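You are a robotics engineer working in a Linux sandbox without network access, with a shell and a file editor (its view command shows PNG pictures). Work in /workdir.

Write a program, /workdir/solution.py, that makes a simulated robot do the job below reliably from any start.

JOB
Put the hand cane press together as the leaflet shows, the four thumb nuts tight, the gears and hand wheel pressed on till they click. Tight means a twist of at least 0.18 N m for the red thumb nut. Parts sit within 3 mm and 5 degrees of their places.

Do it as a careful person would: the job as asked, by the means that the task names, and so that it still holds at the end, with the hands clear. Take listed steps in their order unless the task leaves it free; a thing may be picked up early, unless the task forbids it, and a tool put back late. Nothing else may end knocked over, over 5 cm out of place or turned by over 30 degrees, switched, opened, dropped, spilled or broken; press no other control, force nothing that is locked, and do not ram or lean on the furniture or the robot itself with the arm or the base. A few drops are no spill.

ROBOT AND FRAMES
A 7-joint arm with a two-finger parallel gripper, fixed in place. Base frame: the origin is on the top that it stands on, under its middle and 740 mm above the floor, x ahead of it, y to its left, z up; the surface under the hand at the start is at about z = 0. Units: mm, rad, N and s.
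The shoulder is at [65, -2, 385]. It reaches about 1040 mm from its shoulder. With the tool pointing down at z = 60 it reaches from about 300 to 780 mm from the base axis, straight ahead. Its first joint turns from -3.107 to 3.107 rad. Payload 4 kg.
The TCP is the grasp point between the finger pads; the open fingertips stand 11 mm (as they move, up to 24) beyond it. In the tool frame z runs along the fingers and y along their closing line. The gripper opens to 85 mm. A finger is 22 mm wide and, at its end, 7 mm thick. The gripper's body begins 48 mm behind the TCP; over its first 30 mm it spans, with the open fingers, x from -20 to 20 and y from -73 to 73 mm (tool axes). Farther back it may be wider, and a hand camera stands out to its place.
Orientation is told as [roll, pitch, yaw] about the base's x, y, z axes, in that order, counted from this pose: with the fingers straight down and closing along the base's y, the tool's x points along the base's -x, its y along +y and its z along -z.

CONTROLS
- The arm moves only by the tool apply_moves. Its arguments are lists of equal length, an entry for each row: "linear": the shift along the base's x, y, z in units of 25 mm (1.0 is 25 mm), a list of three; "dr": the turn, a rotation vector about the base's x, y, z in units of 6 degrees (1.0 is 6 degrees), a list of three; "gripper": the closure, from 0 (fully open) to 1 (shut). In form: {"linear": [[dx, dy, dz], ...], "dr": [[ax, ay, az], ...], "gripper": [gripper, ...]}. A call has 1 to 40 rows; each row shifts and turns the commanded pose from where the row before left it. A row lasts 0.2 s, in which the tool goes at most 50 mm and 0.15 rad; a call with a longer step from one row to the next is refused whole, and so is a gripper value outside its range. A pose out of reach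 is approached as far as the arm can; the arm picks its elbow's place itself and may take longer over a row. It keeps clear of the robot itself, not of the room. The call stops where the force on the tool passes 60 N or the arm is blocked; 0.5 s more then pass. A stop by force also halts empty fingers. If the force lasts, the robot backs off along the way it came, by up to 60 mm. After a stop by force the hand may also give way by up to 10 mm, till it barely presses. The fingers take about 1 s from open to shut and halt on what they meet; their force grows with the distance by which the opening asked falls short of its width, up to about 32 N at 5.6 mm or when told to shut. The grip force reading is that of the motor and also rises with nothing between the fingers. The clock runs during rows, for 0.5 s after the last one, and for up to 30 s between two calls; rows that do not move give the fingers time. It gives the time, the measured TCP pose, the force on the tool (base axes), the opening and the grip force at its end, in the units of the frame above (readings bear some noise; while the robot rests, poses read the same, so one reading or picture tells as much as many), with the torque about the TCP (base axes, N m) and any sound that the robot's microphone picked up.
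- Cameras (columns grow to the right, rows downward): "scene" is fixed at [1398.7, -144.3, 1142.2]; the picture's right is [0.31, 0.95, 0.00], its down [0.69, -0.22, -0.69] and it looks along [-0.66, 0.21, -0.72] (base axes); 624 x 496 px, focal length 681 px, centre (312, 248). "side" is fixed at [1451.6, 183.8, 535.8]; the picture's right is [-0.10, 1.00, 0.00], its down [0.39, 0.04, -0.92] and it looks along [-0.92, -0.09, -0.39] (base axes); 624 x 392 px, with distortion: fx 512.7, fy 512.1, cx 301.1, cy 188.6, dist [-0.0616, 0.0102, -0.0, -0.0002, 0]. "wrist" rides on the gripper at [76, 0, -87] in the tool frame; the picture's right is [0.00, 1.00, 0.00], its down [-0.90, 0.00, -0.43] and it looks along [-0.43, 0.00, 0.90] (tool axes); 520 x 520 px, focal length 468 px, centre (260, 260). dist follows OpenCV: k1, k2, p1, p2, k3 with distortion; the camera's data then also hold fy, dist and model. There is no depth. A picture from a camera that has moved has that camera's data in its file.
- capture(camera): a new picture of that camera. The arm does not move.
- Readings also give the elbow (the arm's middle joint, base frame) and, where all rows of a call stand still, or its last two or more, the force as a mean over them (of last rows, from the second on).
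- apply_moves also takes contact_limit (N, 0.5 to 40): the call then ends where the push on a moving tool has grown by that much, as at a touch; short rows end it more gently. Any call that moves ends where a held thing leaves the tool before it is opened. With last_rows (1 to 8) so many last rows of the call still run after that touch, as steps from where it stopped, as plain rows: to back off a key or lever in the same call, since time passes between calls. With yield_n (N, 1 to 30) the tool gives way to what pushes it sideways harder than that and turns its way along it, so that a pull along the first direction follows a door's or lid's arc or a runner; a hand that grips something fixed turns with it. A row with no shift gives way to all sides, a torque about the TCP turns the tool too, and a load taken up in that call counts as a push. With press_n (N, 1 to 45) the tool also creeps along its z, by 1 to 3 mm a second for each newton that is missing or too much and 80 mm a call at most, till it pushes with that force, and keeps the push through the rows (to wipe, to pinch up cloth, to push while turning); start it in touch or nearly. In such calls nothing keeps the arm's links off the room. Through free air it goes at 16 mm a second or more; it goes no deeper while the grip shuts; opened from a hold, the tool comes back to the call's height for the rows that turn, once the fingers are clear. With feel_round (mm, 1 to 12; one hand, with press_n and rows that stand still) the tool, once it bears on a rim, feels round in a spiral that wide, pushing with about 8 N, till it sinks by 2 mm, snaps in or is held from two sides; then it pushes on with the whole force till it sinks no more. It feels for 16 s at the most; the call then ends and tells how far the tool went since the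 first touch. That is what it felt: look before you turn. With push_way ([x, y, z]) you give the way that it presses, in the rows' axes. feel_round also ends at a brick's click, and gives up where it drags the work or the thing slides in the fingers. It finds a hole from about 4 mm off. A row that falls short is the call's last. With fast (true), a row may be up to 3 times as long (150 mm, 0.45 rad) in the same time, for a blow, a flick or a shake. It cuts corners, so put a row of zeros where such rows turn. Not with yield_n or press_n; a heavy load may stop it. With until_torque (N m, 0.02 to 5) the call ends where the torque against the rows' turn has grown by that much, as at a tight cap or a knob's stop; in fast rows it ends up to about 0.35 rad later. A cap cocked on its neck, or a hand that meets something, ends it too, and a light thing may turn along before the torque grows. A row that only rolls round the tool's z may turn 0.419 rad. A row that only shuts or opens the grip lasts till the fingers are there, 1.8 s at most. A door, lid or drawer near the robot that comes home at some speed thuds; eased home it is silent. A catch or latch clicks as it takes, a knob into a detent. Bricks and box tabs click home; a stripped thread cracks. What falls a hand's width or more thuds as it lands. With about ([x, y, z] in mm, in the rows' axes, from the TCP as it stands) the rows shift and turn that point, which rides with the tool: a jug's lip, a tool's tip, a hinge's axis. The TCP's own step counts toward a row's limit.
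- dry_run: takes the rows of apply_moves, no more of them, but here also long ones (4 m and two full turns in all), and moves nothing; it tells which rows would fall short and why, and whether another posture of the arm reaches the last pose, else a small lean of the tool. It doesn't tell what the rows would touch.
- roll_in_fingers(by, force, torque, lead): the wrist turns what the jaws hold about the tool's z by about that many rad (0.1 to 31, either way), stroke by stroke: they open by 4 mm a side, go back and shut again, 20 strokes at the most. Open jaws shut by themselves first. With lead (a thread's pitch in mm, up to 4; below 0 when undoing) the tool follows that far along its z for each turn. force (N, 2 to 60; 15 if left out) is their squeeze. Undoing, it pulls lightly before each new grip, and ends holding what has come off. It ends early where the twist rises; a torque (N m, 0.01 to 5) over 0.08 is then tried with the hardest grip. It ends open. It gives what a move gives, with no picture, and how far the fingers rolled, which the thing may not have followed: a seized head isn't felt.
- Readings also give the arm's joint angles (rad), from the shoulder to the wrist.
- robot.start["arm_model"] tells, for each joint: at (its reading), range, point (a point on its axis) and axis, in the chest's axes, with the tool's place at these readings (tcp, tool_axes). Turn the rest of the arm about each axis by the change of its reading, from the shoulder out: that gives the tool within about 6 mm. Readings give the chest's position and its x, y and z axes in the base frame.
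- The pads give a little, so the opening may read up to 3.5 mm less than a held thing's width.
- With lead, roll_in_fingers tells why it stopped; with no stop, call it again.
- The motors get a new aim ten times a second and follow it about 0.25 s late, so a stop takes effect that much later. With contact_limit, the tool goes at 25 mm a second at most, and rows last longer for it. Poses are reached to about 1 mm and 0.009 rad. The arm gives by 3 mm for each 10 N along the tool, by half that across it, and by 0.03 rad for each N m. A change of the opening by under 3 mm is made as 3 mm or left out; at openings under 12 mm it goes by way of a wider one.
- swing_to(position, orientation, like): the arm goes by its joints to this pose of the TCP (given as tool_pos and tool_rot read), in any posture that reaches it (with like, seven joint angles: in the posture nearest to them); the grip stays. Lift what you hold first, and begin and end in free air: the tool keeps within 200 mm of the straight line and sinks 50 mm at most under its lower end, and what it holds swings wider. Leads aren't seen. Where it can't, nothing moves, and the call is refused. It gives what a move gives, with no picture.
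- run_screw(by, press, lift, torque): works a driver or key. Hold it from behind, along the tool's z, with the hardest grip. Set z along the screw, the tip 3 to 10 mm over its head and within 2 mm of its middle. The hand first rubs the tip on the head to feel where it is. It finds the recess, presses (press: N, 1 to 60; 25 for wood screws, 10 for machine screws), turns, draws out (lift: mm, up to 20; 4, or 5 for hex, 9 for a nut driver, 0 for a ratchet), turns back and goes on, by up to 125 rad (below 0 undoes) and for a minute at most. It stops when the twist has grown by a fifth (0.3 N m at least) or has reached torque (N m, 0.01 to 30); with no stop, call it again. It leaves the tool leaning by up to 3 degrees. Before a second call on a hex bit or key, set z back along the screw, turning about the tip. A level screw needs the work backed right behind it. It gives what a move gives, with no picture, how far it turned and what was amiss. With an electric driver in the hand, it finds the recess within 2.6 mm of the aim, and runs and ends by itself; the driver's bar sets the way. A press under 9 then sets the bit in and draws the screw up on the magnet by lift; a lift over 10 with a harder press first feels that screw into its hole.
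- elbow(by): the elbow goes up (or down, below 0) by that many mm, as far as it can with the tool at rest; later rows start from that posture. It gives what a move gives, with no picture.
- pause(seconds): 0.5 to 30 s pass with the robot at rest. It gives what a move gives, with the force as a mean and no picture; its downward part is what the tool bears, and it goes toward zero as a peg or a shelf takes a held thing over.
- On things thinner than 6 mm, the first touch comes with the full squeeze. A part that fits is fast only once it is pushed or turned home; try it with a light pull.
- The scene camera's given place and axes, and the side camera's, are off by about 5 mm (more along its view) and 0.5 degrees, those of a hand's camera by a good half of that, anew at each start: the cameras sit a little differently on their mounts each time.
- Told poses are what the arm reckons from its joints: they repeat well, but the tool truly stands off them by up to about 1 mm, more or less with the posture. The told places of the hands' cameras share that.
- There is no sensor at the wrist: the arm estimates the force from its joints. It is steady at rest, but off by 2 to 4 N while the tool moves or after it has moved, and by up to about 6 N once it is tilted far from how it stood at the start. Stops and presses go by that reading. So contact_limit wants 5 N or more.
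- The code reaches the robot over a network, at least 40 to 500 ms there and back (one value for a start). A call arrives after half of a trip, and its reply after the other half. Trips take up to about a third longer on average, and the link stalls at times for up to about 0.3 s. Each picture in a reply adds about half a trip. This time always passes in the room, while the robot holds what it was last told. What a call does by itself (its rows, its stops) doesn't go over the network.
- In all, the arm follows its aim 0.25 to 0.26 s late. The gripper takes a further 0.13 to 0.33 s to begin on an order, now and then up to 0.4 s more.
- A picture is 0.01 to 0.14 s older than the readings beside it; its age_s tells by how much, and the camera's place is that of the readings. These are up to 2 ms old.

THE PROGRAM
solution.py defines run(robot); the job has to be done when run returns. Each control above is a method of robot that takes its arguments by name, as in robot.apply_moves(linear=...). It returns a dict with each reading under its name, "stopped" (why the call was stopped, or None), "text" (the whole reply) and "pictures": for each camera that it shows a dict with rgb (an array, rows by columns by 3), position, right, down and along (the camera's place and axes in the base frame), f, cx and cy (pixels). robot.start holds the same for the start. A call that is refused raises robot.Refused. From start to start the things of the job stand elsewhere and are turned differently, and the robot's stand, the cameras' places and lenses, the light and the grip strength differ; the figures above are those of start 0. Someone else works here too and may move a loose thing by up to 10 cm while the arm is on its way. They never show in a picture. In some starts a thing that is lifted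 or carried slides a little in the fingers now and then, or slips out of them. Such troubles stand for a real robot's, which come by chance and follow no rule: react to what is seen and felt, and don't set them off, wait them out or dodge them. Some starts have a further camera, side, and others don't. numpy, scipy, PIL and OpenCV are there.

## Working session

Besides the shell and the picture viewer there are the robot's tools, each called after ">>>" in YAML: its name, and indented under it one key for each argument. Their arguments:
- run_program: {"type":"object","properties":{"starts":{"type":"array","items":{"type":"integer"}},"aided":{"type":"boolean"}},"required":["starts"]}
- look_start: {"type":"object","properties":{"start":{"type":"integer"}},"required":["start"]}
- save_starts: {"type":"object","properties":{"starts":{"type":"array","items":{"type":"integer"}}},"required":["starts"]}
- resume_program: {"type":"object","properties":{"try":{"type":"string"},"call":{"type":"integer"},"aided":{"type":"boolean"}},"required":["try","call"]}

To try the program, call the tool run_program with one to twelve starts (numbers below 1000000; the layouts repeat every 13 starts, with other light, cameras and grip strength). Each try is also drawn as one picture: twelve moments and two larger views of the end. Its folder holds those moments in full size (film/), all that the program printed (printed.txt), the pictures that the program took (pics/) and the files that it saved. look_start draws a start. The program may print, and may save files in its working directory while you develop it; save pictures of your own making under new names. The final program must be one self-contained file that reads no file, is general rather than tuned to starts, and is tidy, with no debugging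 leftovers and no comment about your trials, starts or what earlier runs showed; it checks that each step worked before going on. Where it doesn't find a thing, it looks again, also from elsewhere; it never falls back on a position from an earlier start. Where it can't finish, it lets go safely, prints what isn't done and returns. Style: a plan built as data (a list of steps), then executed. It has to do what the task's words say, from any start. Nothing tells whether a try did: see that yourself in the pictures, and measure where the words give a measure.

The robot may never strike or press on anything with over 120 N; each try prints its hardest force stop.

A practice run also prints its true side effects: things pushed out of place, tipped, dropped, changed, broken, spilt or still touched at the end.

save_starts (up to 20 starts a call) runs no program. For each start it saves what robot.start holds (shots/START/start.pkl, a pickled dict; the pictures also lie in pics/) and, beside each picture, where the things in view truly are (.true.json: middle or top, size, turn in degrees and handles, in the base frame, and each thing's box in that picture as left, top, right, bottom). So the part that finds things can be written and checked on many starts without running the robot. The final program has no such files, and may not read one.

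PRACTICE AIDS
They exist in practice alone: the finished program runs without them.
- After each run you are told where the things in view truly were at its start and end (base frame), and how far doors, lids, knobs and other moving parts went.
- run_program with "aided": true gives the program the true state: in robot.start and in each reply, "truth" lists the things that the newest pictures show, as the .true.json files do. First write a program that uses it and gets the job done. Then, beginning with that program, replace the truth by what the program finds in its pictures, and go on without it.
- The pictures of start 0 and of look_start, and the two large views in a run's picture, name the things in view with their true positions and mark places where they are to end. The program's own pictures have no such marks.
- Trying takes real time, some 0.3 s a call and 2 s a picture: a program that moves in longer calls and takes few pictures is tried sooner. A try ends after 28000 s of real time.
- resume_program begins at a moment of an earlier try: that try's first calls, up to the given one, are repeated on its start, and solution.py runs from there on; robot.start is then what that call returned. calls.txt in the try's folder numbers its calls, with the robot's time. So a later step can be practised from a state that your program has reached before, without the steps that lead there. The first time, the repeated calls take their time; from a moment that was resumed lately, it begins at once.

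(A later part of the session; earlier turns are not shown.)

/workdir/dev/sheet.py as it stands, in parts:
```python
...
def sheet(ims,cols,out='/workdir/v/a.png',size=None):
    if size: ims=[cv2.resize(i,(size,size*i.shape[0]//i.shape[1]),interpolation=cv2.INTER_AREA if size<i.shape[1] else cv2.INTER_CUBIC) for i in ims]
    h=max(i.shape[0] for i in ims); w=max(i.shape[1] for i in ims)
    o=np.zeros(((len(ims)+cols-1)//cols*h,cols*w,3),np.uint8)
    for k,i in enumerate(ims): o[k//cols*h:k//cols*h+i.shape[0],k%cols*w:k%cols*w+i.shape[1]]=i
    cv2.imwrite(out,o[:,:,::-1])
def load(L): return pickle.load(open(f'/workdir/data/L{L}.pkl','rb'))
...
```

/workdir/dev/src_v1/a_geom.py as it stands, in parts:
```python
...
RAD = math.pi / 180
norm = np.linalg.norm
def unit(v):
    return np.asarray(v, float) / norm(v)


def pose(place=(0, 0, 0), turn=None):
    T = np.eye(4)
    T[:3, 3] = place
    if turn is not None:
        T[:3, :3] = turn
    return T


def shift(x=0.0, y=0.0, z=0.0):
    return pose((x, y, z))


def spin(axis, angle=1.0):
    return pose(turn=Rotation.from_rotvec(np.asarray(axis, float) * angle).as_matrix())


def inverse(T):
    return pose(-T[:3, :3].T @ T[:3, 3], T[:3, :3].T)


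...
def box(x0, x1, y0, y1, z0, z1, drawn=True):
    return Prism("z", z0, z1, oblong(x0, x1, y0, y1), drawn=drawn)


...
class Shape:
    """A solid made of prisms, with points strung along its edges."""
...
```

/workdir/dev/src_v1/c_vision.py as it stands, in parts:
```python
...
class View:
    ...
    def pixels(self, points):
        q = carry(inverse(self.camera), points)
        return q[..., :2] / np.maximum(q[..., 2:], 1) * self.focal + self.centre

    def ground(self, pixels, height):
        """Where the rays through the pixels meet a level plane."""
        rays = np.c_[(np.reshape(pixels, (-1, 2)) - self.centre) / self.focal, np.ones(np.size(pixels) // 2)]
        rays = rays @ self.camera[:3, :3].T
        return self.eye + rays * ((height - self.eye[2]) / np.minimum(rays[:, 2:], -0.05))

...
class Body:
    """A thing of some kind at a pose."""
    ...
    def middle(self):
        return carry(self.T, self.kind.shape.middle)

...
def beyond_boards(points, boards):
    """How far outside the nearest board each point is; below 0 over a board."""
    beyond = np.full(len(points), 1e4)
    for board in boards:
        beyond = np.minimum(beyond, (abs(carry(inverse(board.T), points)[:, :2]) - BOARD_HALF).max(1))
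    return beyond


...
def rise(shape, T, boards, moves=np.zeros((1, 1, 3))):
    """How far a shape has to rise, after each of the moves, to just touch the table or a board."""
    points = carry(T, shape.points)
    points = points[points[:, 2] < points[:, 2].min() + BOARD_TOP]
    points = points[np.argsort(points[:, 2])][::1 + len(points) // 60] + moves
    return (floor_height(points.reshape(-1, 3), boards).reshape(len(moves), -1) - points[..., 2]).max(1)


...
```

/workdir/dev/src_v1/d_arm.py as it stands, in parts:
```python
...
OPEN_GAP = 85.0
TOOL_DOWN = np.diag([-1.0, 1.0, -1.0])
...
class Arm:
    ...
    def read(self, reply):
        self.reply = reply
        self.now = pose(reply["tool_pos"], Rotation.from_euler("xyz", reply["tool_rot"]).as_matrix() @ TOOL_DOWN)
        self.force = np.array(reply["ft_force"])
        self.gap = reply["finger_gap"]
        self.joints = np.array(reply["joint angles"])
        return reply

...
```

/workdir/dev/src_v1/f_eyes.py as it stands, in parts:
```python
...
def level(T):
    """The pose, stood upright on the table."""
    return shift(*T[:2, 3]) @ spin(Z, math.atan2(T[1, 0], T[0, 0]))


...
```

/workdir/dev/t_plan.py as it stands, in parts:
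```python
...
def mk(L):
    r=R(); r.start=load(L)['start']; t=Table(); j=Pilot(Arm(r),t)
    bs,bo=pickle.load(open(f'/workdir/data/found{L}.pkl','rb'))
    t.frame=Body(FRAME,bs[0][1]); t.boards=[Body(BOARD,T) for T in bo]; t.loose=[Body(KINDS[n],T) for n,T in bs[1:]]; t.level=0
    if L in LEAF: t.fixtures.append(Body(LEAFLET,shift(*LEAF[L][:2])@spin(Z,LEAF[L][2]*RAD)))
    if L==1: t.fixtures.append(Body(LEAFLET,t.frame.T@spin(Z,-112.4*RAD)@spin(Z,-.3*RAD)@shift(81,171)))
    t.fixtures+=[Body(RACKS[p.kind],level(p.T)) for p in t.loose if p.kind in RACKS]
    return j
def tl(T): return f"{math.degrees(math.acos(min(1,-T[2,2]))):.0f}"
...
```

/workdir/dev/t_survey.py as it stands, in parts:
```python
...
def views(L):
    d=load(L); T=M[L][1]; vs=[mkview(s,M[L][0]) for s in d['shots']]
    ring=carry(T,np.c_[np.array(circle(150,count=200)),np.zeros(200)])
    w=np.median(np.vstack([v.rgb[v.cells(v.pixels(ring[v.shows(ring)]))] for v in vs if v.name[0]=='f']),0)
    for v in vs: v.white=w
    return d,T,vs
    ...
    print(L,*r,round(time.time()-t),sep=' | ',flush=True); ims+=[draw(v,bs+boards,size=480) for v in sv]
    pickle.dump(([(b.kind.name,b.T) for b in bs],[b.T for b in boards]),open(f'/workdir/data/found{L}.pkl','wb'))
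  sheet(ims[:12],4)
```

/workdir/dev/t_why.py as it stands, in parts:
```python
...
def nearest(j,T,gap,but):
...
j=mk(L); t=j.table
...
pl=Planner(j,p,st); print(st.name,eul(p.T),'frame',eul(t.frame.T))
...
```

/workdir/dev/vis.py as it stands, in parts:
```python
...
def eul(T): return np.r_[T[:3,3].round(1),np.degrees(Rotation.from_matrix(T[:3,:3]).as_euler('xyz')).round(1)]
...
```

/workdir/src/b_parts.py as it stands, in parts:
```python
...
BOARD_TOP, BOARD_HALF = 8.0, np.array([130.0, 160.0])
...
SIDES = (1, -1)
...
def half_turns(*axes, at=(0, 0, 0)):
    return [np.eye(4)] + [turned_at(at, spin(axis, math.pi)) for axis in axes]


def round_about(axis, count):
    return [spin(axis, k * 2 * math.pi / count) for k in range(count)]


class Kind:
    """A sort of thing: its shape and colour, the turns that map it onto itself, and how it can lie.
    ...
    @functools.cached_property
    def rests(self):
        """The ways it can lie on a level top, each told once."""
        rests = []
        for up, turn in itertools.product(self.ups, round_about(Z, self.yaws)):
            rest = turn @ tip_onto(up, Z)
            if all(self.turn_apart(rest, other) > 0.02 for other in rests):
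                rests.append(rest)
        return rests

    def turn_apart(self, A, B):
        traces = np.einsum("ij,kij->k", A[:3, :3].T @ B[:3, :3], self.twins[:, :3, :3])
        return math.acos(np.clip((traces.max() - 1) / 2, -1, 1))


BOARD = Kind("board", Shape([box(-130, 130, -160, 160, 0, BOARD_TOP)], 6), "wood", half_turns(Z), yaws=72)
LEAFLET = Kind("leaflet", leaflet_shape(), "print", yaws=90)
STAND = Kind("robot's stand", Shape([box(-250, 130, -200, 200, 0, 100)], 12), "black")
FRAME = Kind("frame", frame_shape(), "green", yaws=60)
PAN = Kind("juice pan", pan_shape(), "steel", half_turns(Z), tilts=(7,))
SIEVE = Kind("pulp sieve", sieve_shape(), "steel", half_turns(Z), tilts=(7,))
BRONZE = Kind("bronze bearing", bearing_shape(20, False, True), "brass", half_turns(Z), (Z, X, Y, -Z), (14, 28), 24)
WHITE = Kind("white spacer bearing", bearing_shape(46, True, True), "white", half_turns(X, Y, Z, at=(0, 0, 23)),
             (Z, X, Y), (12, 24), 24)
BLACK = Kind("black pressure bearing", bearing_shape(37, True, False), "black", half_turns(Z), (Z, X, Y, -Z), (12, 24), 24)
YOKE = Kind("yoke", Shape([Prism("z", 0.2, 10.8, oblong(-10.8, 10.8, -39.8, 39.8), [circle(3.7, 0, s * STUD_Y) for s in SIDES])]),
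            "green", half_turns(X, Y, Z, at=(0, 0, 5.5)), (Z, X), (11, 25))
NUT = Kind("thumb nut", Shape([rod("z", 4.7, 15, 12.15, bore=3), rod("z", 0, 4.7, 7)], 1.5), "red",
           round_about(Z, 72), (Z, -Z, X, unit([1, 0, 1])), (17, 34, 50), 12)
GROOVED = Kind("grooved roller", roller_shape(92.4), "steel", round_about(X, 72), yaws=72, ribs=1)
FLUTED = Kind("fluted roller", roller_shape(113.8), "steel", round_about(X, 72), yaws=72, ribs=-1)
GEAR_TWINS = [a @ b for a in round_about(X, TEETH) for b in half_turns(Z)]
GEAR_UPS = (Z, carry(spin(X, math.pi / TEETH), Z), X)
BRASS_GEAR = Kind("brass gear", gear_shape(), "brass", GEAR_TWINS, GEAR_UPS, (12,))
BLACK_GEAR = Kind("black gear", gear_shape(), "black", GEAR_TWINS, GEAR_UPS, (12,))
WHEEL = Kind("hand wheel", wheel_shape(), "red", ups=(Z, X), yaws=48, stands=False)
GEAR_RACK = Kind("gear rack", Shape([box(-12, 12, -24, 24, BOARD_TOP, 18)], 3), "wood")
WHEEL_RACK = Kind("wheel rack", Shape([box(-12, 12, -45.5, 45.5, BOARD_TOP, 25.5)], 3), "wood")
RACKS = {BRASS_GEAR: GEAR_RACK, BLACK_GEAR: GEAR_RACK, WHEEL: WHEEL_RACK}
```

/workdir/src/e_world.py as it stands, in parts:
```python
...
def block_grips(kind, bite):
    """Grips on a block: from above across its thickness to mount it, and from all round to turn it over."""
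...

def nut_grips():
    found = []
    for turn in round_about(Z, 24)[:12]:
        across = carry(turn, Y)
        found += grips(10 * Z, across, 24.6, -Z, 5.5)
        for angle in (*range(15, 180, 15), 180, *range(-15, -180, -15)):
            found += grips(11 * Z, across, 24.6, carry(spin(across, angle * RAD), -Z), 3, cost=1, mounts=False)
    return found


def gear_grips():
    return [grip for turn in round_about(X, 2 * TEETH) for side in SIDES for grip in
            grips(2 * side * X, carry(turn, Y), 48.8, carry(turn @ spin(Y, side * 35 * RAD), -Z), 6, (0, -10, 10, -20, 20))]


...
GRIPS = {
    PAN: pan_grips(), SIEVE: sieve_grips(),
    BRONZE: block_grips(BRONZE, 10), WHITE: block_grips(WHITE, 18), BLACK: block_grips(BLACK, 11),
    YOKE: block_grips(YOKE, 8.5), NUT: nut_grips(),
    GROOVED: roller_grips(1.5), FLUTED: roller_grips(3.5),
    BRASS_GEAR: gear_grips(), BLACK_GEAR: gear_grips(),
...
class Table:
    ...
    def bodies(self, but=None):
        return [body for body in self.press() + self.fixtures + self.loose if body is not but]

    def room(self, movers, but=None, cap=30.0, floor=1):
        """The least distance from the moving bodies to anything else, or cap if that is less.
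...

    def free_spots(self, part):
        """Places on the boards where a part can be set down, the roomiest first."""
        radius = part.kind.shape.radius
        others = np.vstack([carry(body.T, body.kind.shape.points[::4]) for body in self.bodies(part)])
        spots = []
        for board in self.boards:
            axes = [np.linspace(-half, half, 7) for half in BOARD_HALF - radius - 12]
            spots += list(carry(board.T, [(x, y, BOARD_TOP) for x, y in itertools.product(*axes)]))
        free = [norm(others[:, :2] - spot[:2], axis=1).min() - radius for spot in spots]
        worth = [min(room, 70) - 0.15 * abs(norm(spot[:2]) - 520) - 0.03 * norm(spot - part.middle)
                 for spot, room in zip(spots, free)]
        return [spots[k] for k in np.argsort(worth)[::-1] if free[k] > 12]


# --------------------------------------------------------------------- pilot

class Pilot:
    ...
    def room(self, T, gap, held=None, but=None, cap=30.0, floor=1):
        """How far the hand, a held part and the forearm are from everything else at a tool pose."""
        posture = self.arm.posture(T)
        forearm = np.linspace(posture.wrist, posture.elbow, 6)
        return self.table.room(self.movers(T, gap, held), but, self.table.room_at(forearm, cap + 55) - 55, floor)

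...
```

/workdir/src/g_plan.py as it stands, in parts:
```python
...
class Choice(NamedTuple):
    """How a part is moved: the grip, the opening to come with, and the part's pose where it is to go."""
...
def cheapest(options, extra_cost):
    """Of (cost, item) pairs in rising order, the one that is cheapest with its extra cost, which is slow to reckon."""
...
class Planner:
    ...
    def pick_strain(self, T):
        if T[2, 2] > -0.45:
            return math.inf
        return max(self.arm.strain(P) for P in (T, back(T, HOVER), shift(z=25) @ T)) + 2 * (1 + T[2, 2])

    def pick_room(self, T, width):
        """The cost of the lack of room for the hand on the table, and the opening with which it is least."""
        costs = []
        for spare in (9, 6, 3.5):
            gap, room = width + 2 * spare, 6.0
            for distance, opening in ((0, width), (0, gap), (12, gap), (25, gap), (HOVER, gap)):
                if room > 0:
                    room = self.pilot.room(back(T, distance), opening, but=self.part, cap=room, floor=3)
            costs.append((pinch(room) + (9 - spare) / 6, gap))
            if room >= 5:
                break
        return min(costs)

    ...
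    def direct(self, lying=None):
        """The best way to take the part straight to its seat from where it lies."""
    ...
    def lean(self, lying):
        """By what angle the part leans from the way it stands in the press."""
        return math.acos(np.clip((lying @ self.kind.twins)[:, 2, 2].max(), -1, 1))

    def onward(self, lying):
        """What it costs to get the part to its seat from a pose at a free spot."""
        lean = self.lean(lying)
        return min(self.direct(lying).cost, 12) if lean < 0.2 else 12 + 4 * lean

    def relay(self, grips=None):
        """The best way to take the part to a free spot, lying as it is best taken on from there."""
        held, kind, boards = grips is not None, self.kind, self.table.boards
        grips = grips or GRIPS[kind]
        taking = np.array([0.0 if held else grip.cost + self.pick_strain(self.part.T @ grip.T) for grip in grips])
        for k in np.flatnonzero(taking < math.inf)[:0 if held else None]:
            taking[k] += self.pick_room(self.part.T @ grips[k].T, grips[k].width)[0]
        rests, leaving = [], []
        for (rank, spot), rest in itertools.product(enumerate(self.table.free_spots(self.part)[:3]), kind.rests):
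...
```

View /workdir/v/a.png

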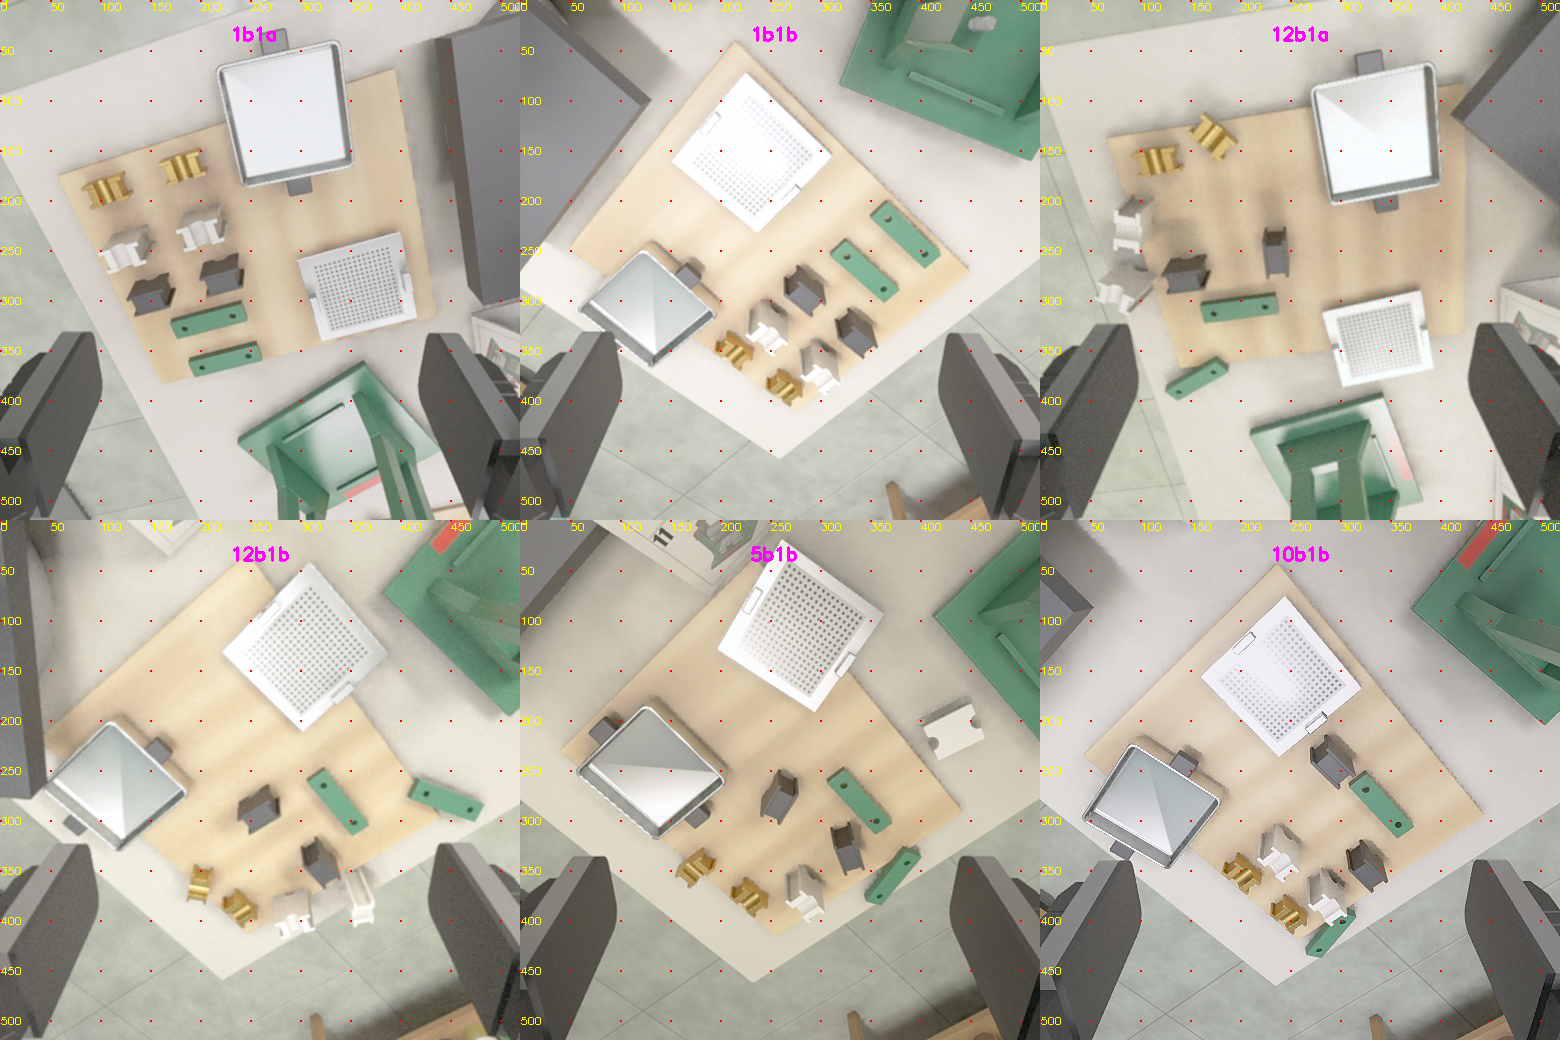

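```bash
cd /workdir && python3 - <<'EOF'
import sys; sys.path.insert(0,'/workdir/dev')
from t_survey import *
V={}
for L in (1,12,10):
    for v in views(L)[2]: V[f'{L}{v.name}']=v
def tri(obs):
    A=np.zeros((3,3)); b=np.zeros(3); rays=[]
    for n,uv in obs:
        v=V[n]; d=unit(v.ground([uv],0)[0]-v.eye); P=np.eye(3)-np.outer(d,d); A+=P; b+=P@v.eye; rays.append((P,v.eye))
    x=np.linalg.solve(A,b); return x.round(1),[round(norm(P@(x-e)),1) for P,e in rays]
print('top',tri([('1b1a',(482,303)),('1b1b',(122,100)),('12b1a',(425,118)),('10b1b',(30,87))]))
print('bot',tri([('1b1a',(470,291)),('1b1b',(131,100)),('12b1a',(412,115)),('10b1b',(52,87))]))
for z in (60,80,100): print(z,V['1b1a'].ground([(449,38),(437,40)],z).round())
EOF
```

```text
top (array([ 120.6, -127.8,   96.8]), [np.float64(1.1), np.float64(2.8), np.float64(2.5), np.float64(2.3)])
bot (array([ 121.6, -130.2,   74.6]), [np.float64(0.3), np.float64(0.3), np.float64(1.2), np.float64(0.9)])
60 [[ -85. -117.   60.]
 [ -87. -125.   60.]]
80 [[ -88. -123.   80.]
 [ -89. -132.   80.]]
100 [[ -90. -130.  100.]
 [ -91. -138.  100.]]
```

```bash
cd /workdir && python3 - <<'EOF'
import sys; sys.path.insert(0,'/workdir/dev')
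from t_survey import *
ims=[]
for L in LS:
    d,T,vs=views(L)
    v=[v for v in vs if v.name=='b2a'][0]
    # orthographic map around board 2, robot direction = down
    bs,bo=pickle.load(open(f'/workdir/data/found{L}.pkl','rb'))
    nuts=np.array([T[:3,3] for n,T in bs if 'nut' in n]); c=nuts.mean(0); a=unit((c-[65,0,0])*(1,1,0)); r=np.cross(a,Z)
    g=np.stack(np.meshgrid(np.arange(-210,210),np.arange(210,-210,-1)),-1).reshape(-1,2)
    P=c*(1,1,0)+g[:,:1]*r+g[:,1:]*a+12*Z
    im=cv2.remap(v.rgb,v.pixels(P).reshape(420,420,2).astype(np.float32),None,cv2.INTER_LINEAR)
    cv2.putText(im,f'{L} r={norm(c[:2]-[65,0]):.0f}',(5,15),0,.5,(255,0,255),2); ims.append(im)
sheet(ims,4)
EOF
```

```text
(no output)
```

View /workdir/v/a.png

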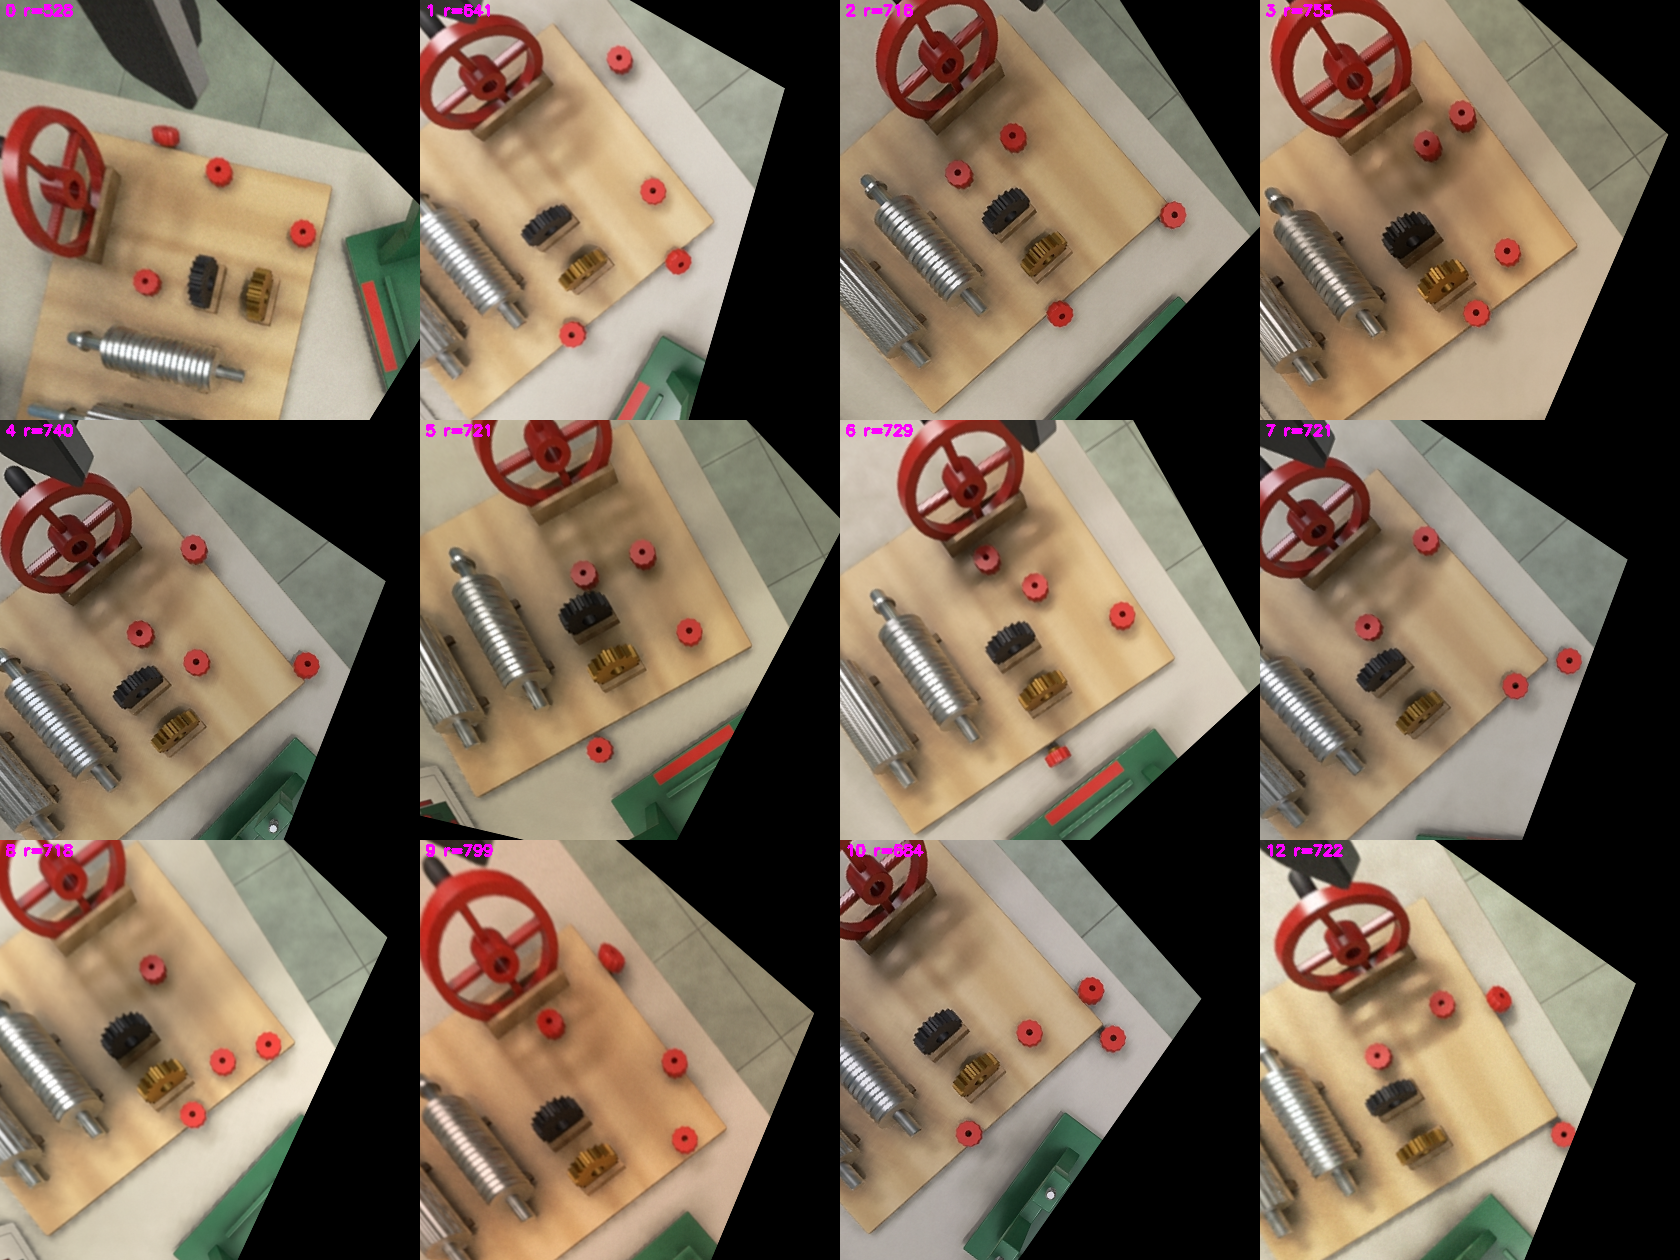

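```bash
cd /workdir && python3 - <<'EOF'
p='/workdir/src/b_parts.py'; s=open(p).read()
s=s.replace("box(-250, 130, -200, 200, 0, 100)","box(-260, 127, -137, 137, 0, 103)")
open(p,'w').write(s)

p='/workdir/src/e_world.py'; s=open(p).read()
a=s.index("    def free_spots"); b=s.index("# --------------------------------------------------------------------- pilot")
s=s[:a]+'''    def free_spots(self, part):
        """Places on the boards where a part can be set down, each with the room that is left round it."""
        radius = part.kind.shape.radius
        others = np.vstack([carry(body.T, body.kind.shape.points[::4]) for body in self.bodies(part)])
        grid = [(x, y, BOARD_TOP) for x, y in itertools.product(*(np.linspace(-half, half, 7) for half in BOARD_HALF - radius - 12))]
        spots = [(spot, norm(others[:, :2] - spot[:2], axis=1).min() - radius) for board in self.boards for spot in carry(board.T, grid)]
        return [(spot, room) for spot, room in spots if room > 12]


'''+s[b:]
a=s.index("def nut_grips"); b=s.index("def gear_grips")
s=s[:a]+'''def yoke_grips():
    """Besides the usual grips, some toward either end and one along the whole length."""
    found = block_grips(YOKE, 8.5)
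    for side in SIDES:
        found += grips((0, 0, 5.5 + side), Y, 79.6, -side * Z, 4, cost=4, mounts=False)
        for place in (-30, -16, 16, 30):
            found += grips((0, place, 5.5 + side), X, 21.6, -side * Z, 4, (0, -15, 15), cost=abs(place) / 12)
    return found


def nut_grips():
    """Grips along the nut's axis to mount it, and from all round, also with a finger's corner, to fetch it."""
    found = []
    for across in (carry(turn, Y) for turn in round_about(Z, 24)[:12]):
        found += grips(10 * Z, across, 24.6, -Z, 5.5) + grips(12 * Z, across, 24.6, -Z, 3, cost=1.5)
        for angle, aside in itertools.product(range(-165, 181, 15), (0, -6, 6)):
            toward = carry(spin(across, angle * RAD), -Z)
            found += grips(11 * Z + aside * np.cross(across, toward), across, 24.6, toward, 3 - abs(aside) / 6,
                           cost=1 + abs(aside) / 3, mounts=False)
    return found


'''+s[b:]
s=s.replace("YOKE: block_grips(YOKE, 8.5), NUT","YOKE: yoke_grips(), NUT")
open(p,'w').write(s)

p='/workdir/src/g_plan.py'; s=open(p).read()
a=s.index("    def relay(")
s=s[:a]+'''    def rests(self):
        """Poses in which the part can be left at the best few free spots, each with its least cost."""
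        kind = self.kind

        def drawback(spot, room):
            upright = min(self.pick_strain(pose(spot + 25 * Z, (turn @ pose(turn=TOOL_DOWN))[:3, :3])) for turn in half_turns(Z))
            return min(upright, 4) + max(0, 70 - room) / 25 + norm(spot - self.part.middle) / 1000

        spots = sorted(((drawback(spot, room), spot) for spot, room in self.table.free_spots(self.part)), key=lambda item: item[0])
        for (cost, spot), rest in itertools.product(spots[:3], kind.rests):
            T = pose(spot) @ rest @ pose(-kind.shape.middle)
            T = shift(z=rise(kind.shape, T, self.table.boards)[0]) @ T
            if self.lean(T) > 0.2:
                yield cost - spots[0][0] + self.onward(T), T
            elif kind.stands:
                yield cost - spots[0][0], T

    def relay(self, hold=None):
        """The best way to take the part, or to go on with the present hold, to a free spot from which it is easily mounted."""
        grips, rests = [hold] if hold else GRIPS[self.kind], list(self.rests())
        taking = np.array([0.0 if hold else grip.cost + self.pick_strain(self.part.T @ grip.T) for grip in grips])
        grips, taking = list(itertools.compress(grips, taking < math.inf)), taking[taking < math.inf]
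        if not (grips and rests):
            return Choice(math.inf)
        targets = np.array([T for _, T in rests])[:, None] @ self.twins
        upward = targets[:, :, 2, :3] @ np.array([grip.T[:3, 2] for grip in grips]).T
        costs = np.array([cost for cost, _ in rests])[:, None, None] + taking + np.where(upward < -0.45, 2 * (1 + upward), math.inf)
        order = np.argsort(costs, None)
        take_room = functools.cache(lambda g: (0.0, None) if hold else self.pick_room(self.part.T @ grips[g].T, grips[g].width))
        options = ((cost, (r, t, g)) for cost, r, t, g in zip(costs.flat[order], *np.unravel_index(order, costs.shape))
                   if cost == math.inf or take_room(g)[0] < math.inf)

        def other_costs(option):
            r, t, g = option
            T = targets[r, t] @ grips[g].T
            cost = take_room(g)[0] + self.pick_strain(T) - 2 * (1 + T[2, 2])
            if cost < math.inf and self.lean(targets[r, t]) < 0.2:
                cost += self.onward(rests[r][1])
            return cost + self.pick_room(T, grips[g].width)[0] if cost < math.inf else cost

        cost, best = cheapest(itertools.islice(options, 1500), other_costs)
        return Choice(cost, grips[best[2]], take_room(best[2])[1], targets[best[:2]]) if best else Choice(cost)
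'''
s=s.replace("            gap, room = width + 2 * spare, 6.0","            gap, room = min(width + 2 * spare, OPEN_GAP), 6.0")
open(p,'w').write(s)
EOF
time bash dev/par.sh dev/t_plan.py
```

```text
0 jui 0.2 | pul 1.4 | bro 1.0 | bro 1.8 | gro 0.7 | whi 0.3 | whi 2.1(0,0) | flu 0.1 | bla 0.1 | bla 0.7 | yok 0.6 | yok 3.0(0,0) | thu 0.1 | thu 0.1 | thu 0.3 | thu R[inf>1.7:4,45 lean46>0] 0.1 | bra 1.4 | bla 1.1 | han 0.0 | 17
1 jui 1.3 | pul 2.4(12,12) | bro 1.7 | bro R[inf>1.7:15,15 lean0>0] 0.3 | gro 0.4 | whi 1.3 | whi 2.0(0,0) | flu 0.1 | bla 0.7 | bla 0.7 | yok 2.0(0,0) | yok 2.2(0,0) | thu 0.1 | thu 0.1 | thu R[inf>3.0:30,30 lean1>0] 0.1<4s> | thu R[inf>1.5:21,30 lean50>0] 0.1<5s> | bra 3.7(15,23) | bla 2.4(15,31) | han 1.1 | 25
2 jui 1.4 | pul 1.4 | bro 0.7 | bro 0.8 | gro 0.0 | whi 0.3 | whi 0.8 | flu 0.0 | bla 0.1 | bla 0.2 | yok 0.7 | yok 0.8 | thu 0.2 | thu R[inf>1.6:29,30 lean1>0] 0.1 | thu R[inf>1.2:14,15 lean1>0] 0.1 | thu R[inf>1.4:15,30 lean45>0] 0.1<4s> | bra 3.0(16,15) | bla 2.2(15,17) | han 2.3(45,45) | 17
3 jui 0.6 | pul 1.4 | bro 0.3 | bro 1.6 | gro 0.9 | whi 0.3 | whi 1.2 | flu 0.0 | bla 0.1 | bla 0.7 | yok 0.7 | yok 2.1(0,0) | thu 0.1 | thu 1.6 | thu R[inf>1.9:29,30 lean1>0] 0.1 | thu R[inf>1.6:29,30 lean1>0] 0.1 | bra 1.2 | bla 1.1 | han 2.4(45,45) | 12
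4 jui 0.6 | pul 2.5(12,12) | bro 0.3 | bro 1.1 | gro 0.0 | whi 0.3 | whi 1.1 | flu 0.0 | bla 0.1 | bla 0.7 | yok 0.7 | yok 1.2 | thu 1.4 | thu R[inf>1.6:29,30 lean1>0] 0.1 | thu R[inf>1.2:14,15 lean1>0] 0.1 | thu R[inf>1.2:11,15 lean4>0] 0.1 | bra 1.3 | bla 1.0 | han 1.7 | 17
5 jui 1.5 | pul 1.4 | bro 1.8 | bro R[inf>13.6:20,20 lean0>0] R[inf>13.6:20,20 lean0>0] R[inf>13.7:30,30 lean0>0] R[inf>13.7:30,30 lean0>0] inf<24s> | gro 1.3 | whi 0.9 | whi R[inf>19.9:15,15 lean90>90] R[inf>3.9:60,30 lean90>0] 1.0 | flu 0.1 | bla 0.7 | bla 2.2(10,10) | yok 0.7 | yok 1.9 | thu 0.1 | thu 1.8 | thu R[inf>1.6:14,15 lean1>0] 0.1 | thu R[inf>1.6:29,30 lean1>0] 0.1 | bra 1.4 | bla 1.1 | han 2.3(45,45) | 42
6 jui 1.3 | pul 1.5 | bro 0.3 | bro 1.7 | gro 0.2 | whi 0.3 | whi 0.3 | flu 0.0 | bla 0.1 | bla 0.7 | yok 0.7 | yok 1.3 | thu R[inf>1.3:15,15 lean0>0] 0.1 | thu R[inf>1.6:30,30 lean1>0] 0.1 | thu R[inf>1.2:14,15 lean1>0] 0.1 | thu R[inf>16.7:15,30 lean90>45] 0.7 | bra 1.7 | bla 1.1 | han 2.3(45,45) | 16
7 jui 0.6 | pul 1.4 | bro 0.3 | bro 1.6 | gro 0.0 | whi 1.0 | whi 1.5 | flu 0.0 | bla 0.1 | bla 0.7 | yok 1.2 | yok 1.3 | thu 0.1 | thu 0.2 | thu R[inf>1.2:14,15 lean1>0] 0.1 | thu R[inf>1.6:29,30 lean1>0] 0.1 | bra 1.1 | bla 1.1 | han 1.7 | 14
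8 jui 1.3 | pul 2.3(12,12) | bro 1.4 | bro R[inf>13.1:20,20 lean2>0] R[inf>13.1:20,20 lean0>0] R[inf>13.1:20,20 lean0>0] R[inf>13.1:20,20 lean0>0] inf<24s> | gro 0.8 | whi 1.1 | whi R[inf>1.4:15,15 lean0>0] 0.3 | flu 0.0 | bla 0.7 | bla 0.9 | yok 1.5 | yok 1.9 | thu 0.1 | thu 1.1 | thu 2.0 | thu R[inf>1.6:29,30 lean1>0] 0.1 | bra 3.6(14,15) | bla 2.9(16,31) | han 2.7(45,45) | 39
9 jui 1.2 | pul 1.4 | bro 0.4 | bro 0.9 | gro 0.8 | whi 0.3 | whi 0.3 | flu 0.0 | bla 0.1 | bla 1.8 | yok 0.6 | yok 2.2(0,0) | thu 1.5 | thu R[inf>1.6:30,30 lean0>0] 0.1 | thu R[inf>1.6:28,30 lean2>0] 0.1 | thu inf | bra 1.6 | bla 1.2 | han 2.5(45,45) | 12
10 jui 1.4 | pul 2.0 | bro 0.5 | bro 1.5 | gro 0.0 | whi 0.3 | whi 1.3 | flu 0.0 | bla 0.1 | bla 0.7 | yok 0.7 | yok 1.2 | thu 0.1 | thu 0.3 | thu 0.9 | thu R[inf>1.5:16,30 lean14>0] 0.1 | bra 1.0 | bla 1.1 | han 2.2(31,31) | 14
12 jui 2.0(24,24) | pul 2.0 | bro 2.5(0,0) | bro R[inf>1.3:20,20 lean1>0] 0.3 | gro 0.0 | whi 0.3 | whi 1.1 | flu 0.0 | bla 0.7 | bla 2.2(20,20) | yok 1.8 | yok 2.4(10,10) | thu 0.1 | thu 2.0(0,0) | thu R[inf>1.2:15,15 lean1>0] 0.1 | thu R[inf>2.3:22,60 lean47>0] 0.1 | bra 3.2(18,18) | bla 1.2 | han 1.7 | 15
real	2m9.877s
user	3m57.605s
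sys	0m0.187s
```

```bash
cd /workdir && cat >> dev/t_why.py <<'EOF'
if side=='r':
    for c,T in pl.rests():
        if pl.lean(T)<.2 and abs(eul(T)[5])<50: print(round(c,2),eul(T),round(norm(T[:2,3]-[65,0])),pl.direct(T).cost,[round(pl.pick_strain(T@g.T),1) for g in GRIPS[p.kind] if g.mounts and g.cost==0])
if side=='q':
    r=[]
    for g in GRIPS[p.kind]:
        T=p.T@g.T; s=pl.pick_strain(T)
        if s<math.inf: r.append((j.room(T,g.width+7,but=p,cap=6),g.cost,tl(T),round(s,1),T[:3,2].round(2),T[:3,1].round(2),nearest(j,T,g.width+7,p)))
    for x in sorted(r,key=lambda x:-x[0])[:12:2]: print(*x)
EOF
python3 dev/t_why.py 5 3 r | head -12; python3 dev/t_why.py 5 3 m | grep '^0.0'; python3 dev/t_why.py 9 15 q
```

```text
bronze bearing on the far side [375.9 -12.    7.4  -0.   -0.3  -1. ] frame [ 416.3  415.1    0.    -0.    -0.1 -175.2]
0.0 [272.7  16.    8.    0.    0.    0. ] 208 inf [np.float64(inf), np.float64(inf)]
0.0 [272.7  16.    8.    0.    0.   15. ] 208 inf [np.float64(inf), np.float64(inf)]
0.0 [272.7  16.    8.    0.    0.   30. ] 208 inf [np.float64(inf), np.float64(inf)]
0.0 [272.7  16.    8.    0.    0.   45. ] 208 inf [np.float64(inf), np.float64(inf)]
0.01 [272.7  47.4   8.    0.    0.    0. ] 213 inf [np.float64(inf), np.float64(inf)]
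0.01 [272.7  47.4   8.    0.    0.   15. ] 213 inf [np.float64(inf), np.float64(inf)]
0.01 [272.7  47.4   8.    0.    0.   30. ] 213 inf [np.float64(inf), np.float64(inf)]
0.01 [272.7  47.4   8.    0.    0.   45. ] 213 inf [np.float64(inf), np.float64(inf)]
0.03 [314.1  16.    8.    0.    0.    0. ] 250 inf [np.float64(inf), np.float64(inf)]
0.03 [314.1  16.    8.    0.    0.   15. ] 250 inf [np.float64(inf), np.float64(inf)]
0.03 [314.1  16.    8.    0.    0.   30. ] 250 inf [np.float64(inf), np.float64(inf)]
0.0 0 0.0 138 [-0.    0.87 -2.27] [[], [], [], [], []] 0.2552083333333582
0.0 0 0.0 138 [-0.    0.87  0.87] [[], [], [], [], []] 0.2552083333333582
thumb nut 4 [940.8 140.8   4.9  35.5  25.6  10.7] frame [578.7  26.1  -0.    0.1   0.1 -41.4]
-0.37931254641743806 1.0 36 2.2 [ 0.58 -0.14 -0.8 ] [-0.53 -0.82 -0.24] ['fingers-board 1.2', 'fingers-hand whee -13.1', 'fingers-table -0.4', 'palm-hand whee -4.6']
-2.057223599150035 1.0 51 1.5 [ 0.72 -0.28 -0.64] [-0.53 -0.82 -0.24] ['fingers-board -1.1', 'fingers-hand whee -13.9', 'fingers-table -2.1', 'palm-hand whee -5.0']
-2.1679964501746767 3.0 42 4.0 [ 0.54  0.4  -0.74] [0.09 0.85 0.52] ['fingers-table -2.2']
-2.8456552252049825 3.0 36 2.0 [ 0.58 -0.14 -0.8 ] [-0.53 -0.82 -0.24] ['fingers-board -4.6', 'fingers-hand whee -13.6', 'fingers-table -2.8', 'palm-hand whee -4.1']
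-3.3553320558492494 3.0 32 2.1 [ 0.49  0.2  -0.85] [-0.32 -0.86 -0.39] ['fingers-board -0.5', 'fingers-hand whee -3.1', 'fingers-table -3.4']
-5.431505384995621 1.0 42 3.6 [ 0.54  0.4  -0.74] [0.09 0.85 0.52] ['fingers-table -5.4']
```

```bash
cd /workdir && python3 - <<'EOF'
p='/workdir/src/b_parts.py'; s=open(p).read()
s=s.replace("RACKS = {BRASS_GEAR: GEAR_RACK, BLACK_GEAR: GEAR_RACK, WHEEL: WHEEL_RACK}",
"""CHOCKS = Kind("roller chocks", Shape([box(-45, 45, -20, 20, BOARD_TOP, 13)], 3), "wood")
RACKS = {BRASS_GEAR: GEAR_RACK, BLACK_GEAR: GEAR_RACK, WHEEL: WHEEL_RACK, GROOVED: CHOCKS, FLUTED: CHOCKS}""")
open(p,'w').write(s)

p='/workdir/src/e_world.py'; s=open(p).read()
a=s.index("    def free_spots"); b=s.index("# --------------------------------------------------------------------- pilot")
s=s[:a]+'''    def free_spots(self, part):
        """Level places on or between the boards where a part can be set down, each with the room left round it."""
        radius = part.kind.shape.radius
        corners = np.vstack([carry(body.T, body.kind.shape.corners) for body in [self.frame, *self.boards]])[:, :2]
        outline = cv2.convexHull(np.float32(corners))
        others = np.vstack([carry(body.T, body.kind.shape.points[::4]) for body in self.bodies(part)])[:, :2]
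        for x, y in itertools.product(*map(np.arange, corners.min(0), corners.max(0), (20, 20))):
            beyond = beyond_boards(np.array([(x, y, 0)]), self.boards)[0]
            if cv2.pointPolygonTest(outline, (x, y), True) > radius + 15 and not -radius - 10 < beyond < radius + 30:
                room = norm(others - (x, y), axis=1).min() - radius
                if room > 12 and all(abs(carry(inverse(body.T), (x, y, 0))[:2] - body.kind.shape.middle[:2]).max() > 90
                                     for body in self.bodies(part) if body.kind.shape.radius > 130):
                    yield np.array([x, y, BOARD_TOP * (beyond < 0)]), room


'''+s[b:]
a=s.index("def nut_grips"); b=s.index("def gear_grips")
s=s[:a]+'''def nut_grips():
    """Grips along the nut's axis to mount it; to fetch it, grips from all round, askew or by a finger's corner."""
    found = []
    for across in (carry(turn, Y) for turn in round_about(Z, 24)[:12]):
        found += grips(10 * Z, across, 24.6, -Z, 5.5) + grips(12 * Z, across, 24.6, -Z, 3, cost=1.5)
        for skew, angle, aside in itertools.product((0, -20, 20), range(-165, 181, 15), (0, -6, 6)):
            askew = spin(np.cross(across, Z), skew * RAD)
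            line, toward = carry(askew, across), carry(askew @ spin(across, angle * RAD), -Z)
            found += grips(10.5 * Z + aside * np.cross(line, toward), line, 24.6 + abs(skew) / 12, toward, 3.5 - abs(aside) / 6,
                           cost=1 + abs(aside) / 3 + abs(skew) / 6, mounts=False)
    return found


'''+s[b:]
open(p,'w').write(s)

p='/workdir/src/g_plan.py'; s=open(p).read()
s=s.replace("""        spots = sorted(((drawback(spot, room), spot) for spot, room in self.table.free_spots(self.part)), key=lambda item: item[0])
        for (cost, spot), rest in itertools.product(spots[:3], kind.rests):
""","""        spots = []
        for cost, spot in sorted(((drawback(*free), free[0]) for free in self.table.free_spots(self.part)), key=lambda item: item[0]):
            if len(spots) < 3 and all(norm(spot - other) > 50 for _, other in spots):
                spots.append((cost, spot))
        for (cost, spot), rest in itertools.product(spots, kind.rests):
""").replace("return min(upright, 4) +","return min(upright, 6) +")
open(p,'w').write(s)
p='/workdir/dev/t_plan.py'; s=open(p).read()
s=s.replace("t.fixtures+=[Body(RACKS[p.kind],level(p.T))","t.fixtures+=[Body(RACKS[p.kind],level(p.T))")
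open(p,'w').write(s)
EOF
time bash dev/par.sh dev/t_plan.py | sed 's/[a-z][a-z][a-z] [0-9.]*\(([0-9,]*)\)\? | //g'
```

```text
0 thu R[inf>2.2:17,30 lean46>0] 0.1 | 20
1 bro R[inf>1.7:15,15 lean0>0] 0.3 | thu R[inf>3.3:30,30 lean1>0] 0.1<5s> | thu R[inf>1.5:21,30 lean50>0] 0.1 | 24
2 thu R[inf>1.6:29,30 lean1>0] 0.1<4s> | thu R[inf>1.2:14,15 lean1>0] 0.1 | thu R[inf>1.4:15,30 lean45>0] 0.1<5s> | 19
3 thu R[inf>1.9:29,30 lean1>0] 0.1 | thu R[inf>1.6:29,30 lean1>0] 0.1 | 12
4 thu R[inf>1.6:29,30 lean1>0] 0.1 | thu R[inf>1.2:14,15 lean1>0] 0.1 | thu R[inf>1.2:11,15 lean4>0] 0.1 | 17
5 bro R[inf>1.4:15,15 lean0>0] 0.3 | whi R[inf>19.7:0,0 lean90>90] R[inf>6.2:30,60 lean90>0] 1.4 | thu R[inf>1.8:14,15 lean1>0] 0.1 | thu R[inf>1.9:29,30 lean1>0] 0.1 | 21
6 thu R[inf>1.3:15,15 lean0>0] 0.1 | thu R[inf>1.6:30,30 lean1>0] 0.1 | thu R[inf>1.2:14,15 lean1>0] 0.1 | thu R[inf>16.7:15,30 lean90>45] R[inf>1.5:31,15 lean45>0] 0.1 | 16
7 thu R[inf>1.2:14,15 lean1>0] 0.1<5s> | thu R[inf>1.6:29,30 lean1>0] 0.1 | 17
8 bro R[inf>1.3:20,20 lean2>0] 0.3 | whi R[inf>1.4:15,15 lean0>0] 0.3 | thu R[inf>1.8:29,30 lean1>0] 0.3 | 14
9 thu R[inf>1.6:30,30 lean0>0] 0.1 | thu R[inf>1.6:28,30 lean2>0] 0.1 | thu R[inf>26.2:46,17 lean43>45] 0.7<7s> | 18
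10 thu R[inf>1.5:17,30 lean14>0] 0.1 | 13
12 bro R[inf>1.3:20,20 lean1>0] 0.3 | thu R[inf>1.2:15,15 lean1>0] 0.1 | thu R[inf>3.0:22,60 lean47>0] 0.1 | 15
real	1m51.845s
user	3m25.603s
sys	0m0.277s
```

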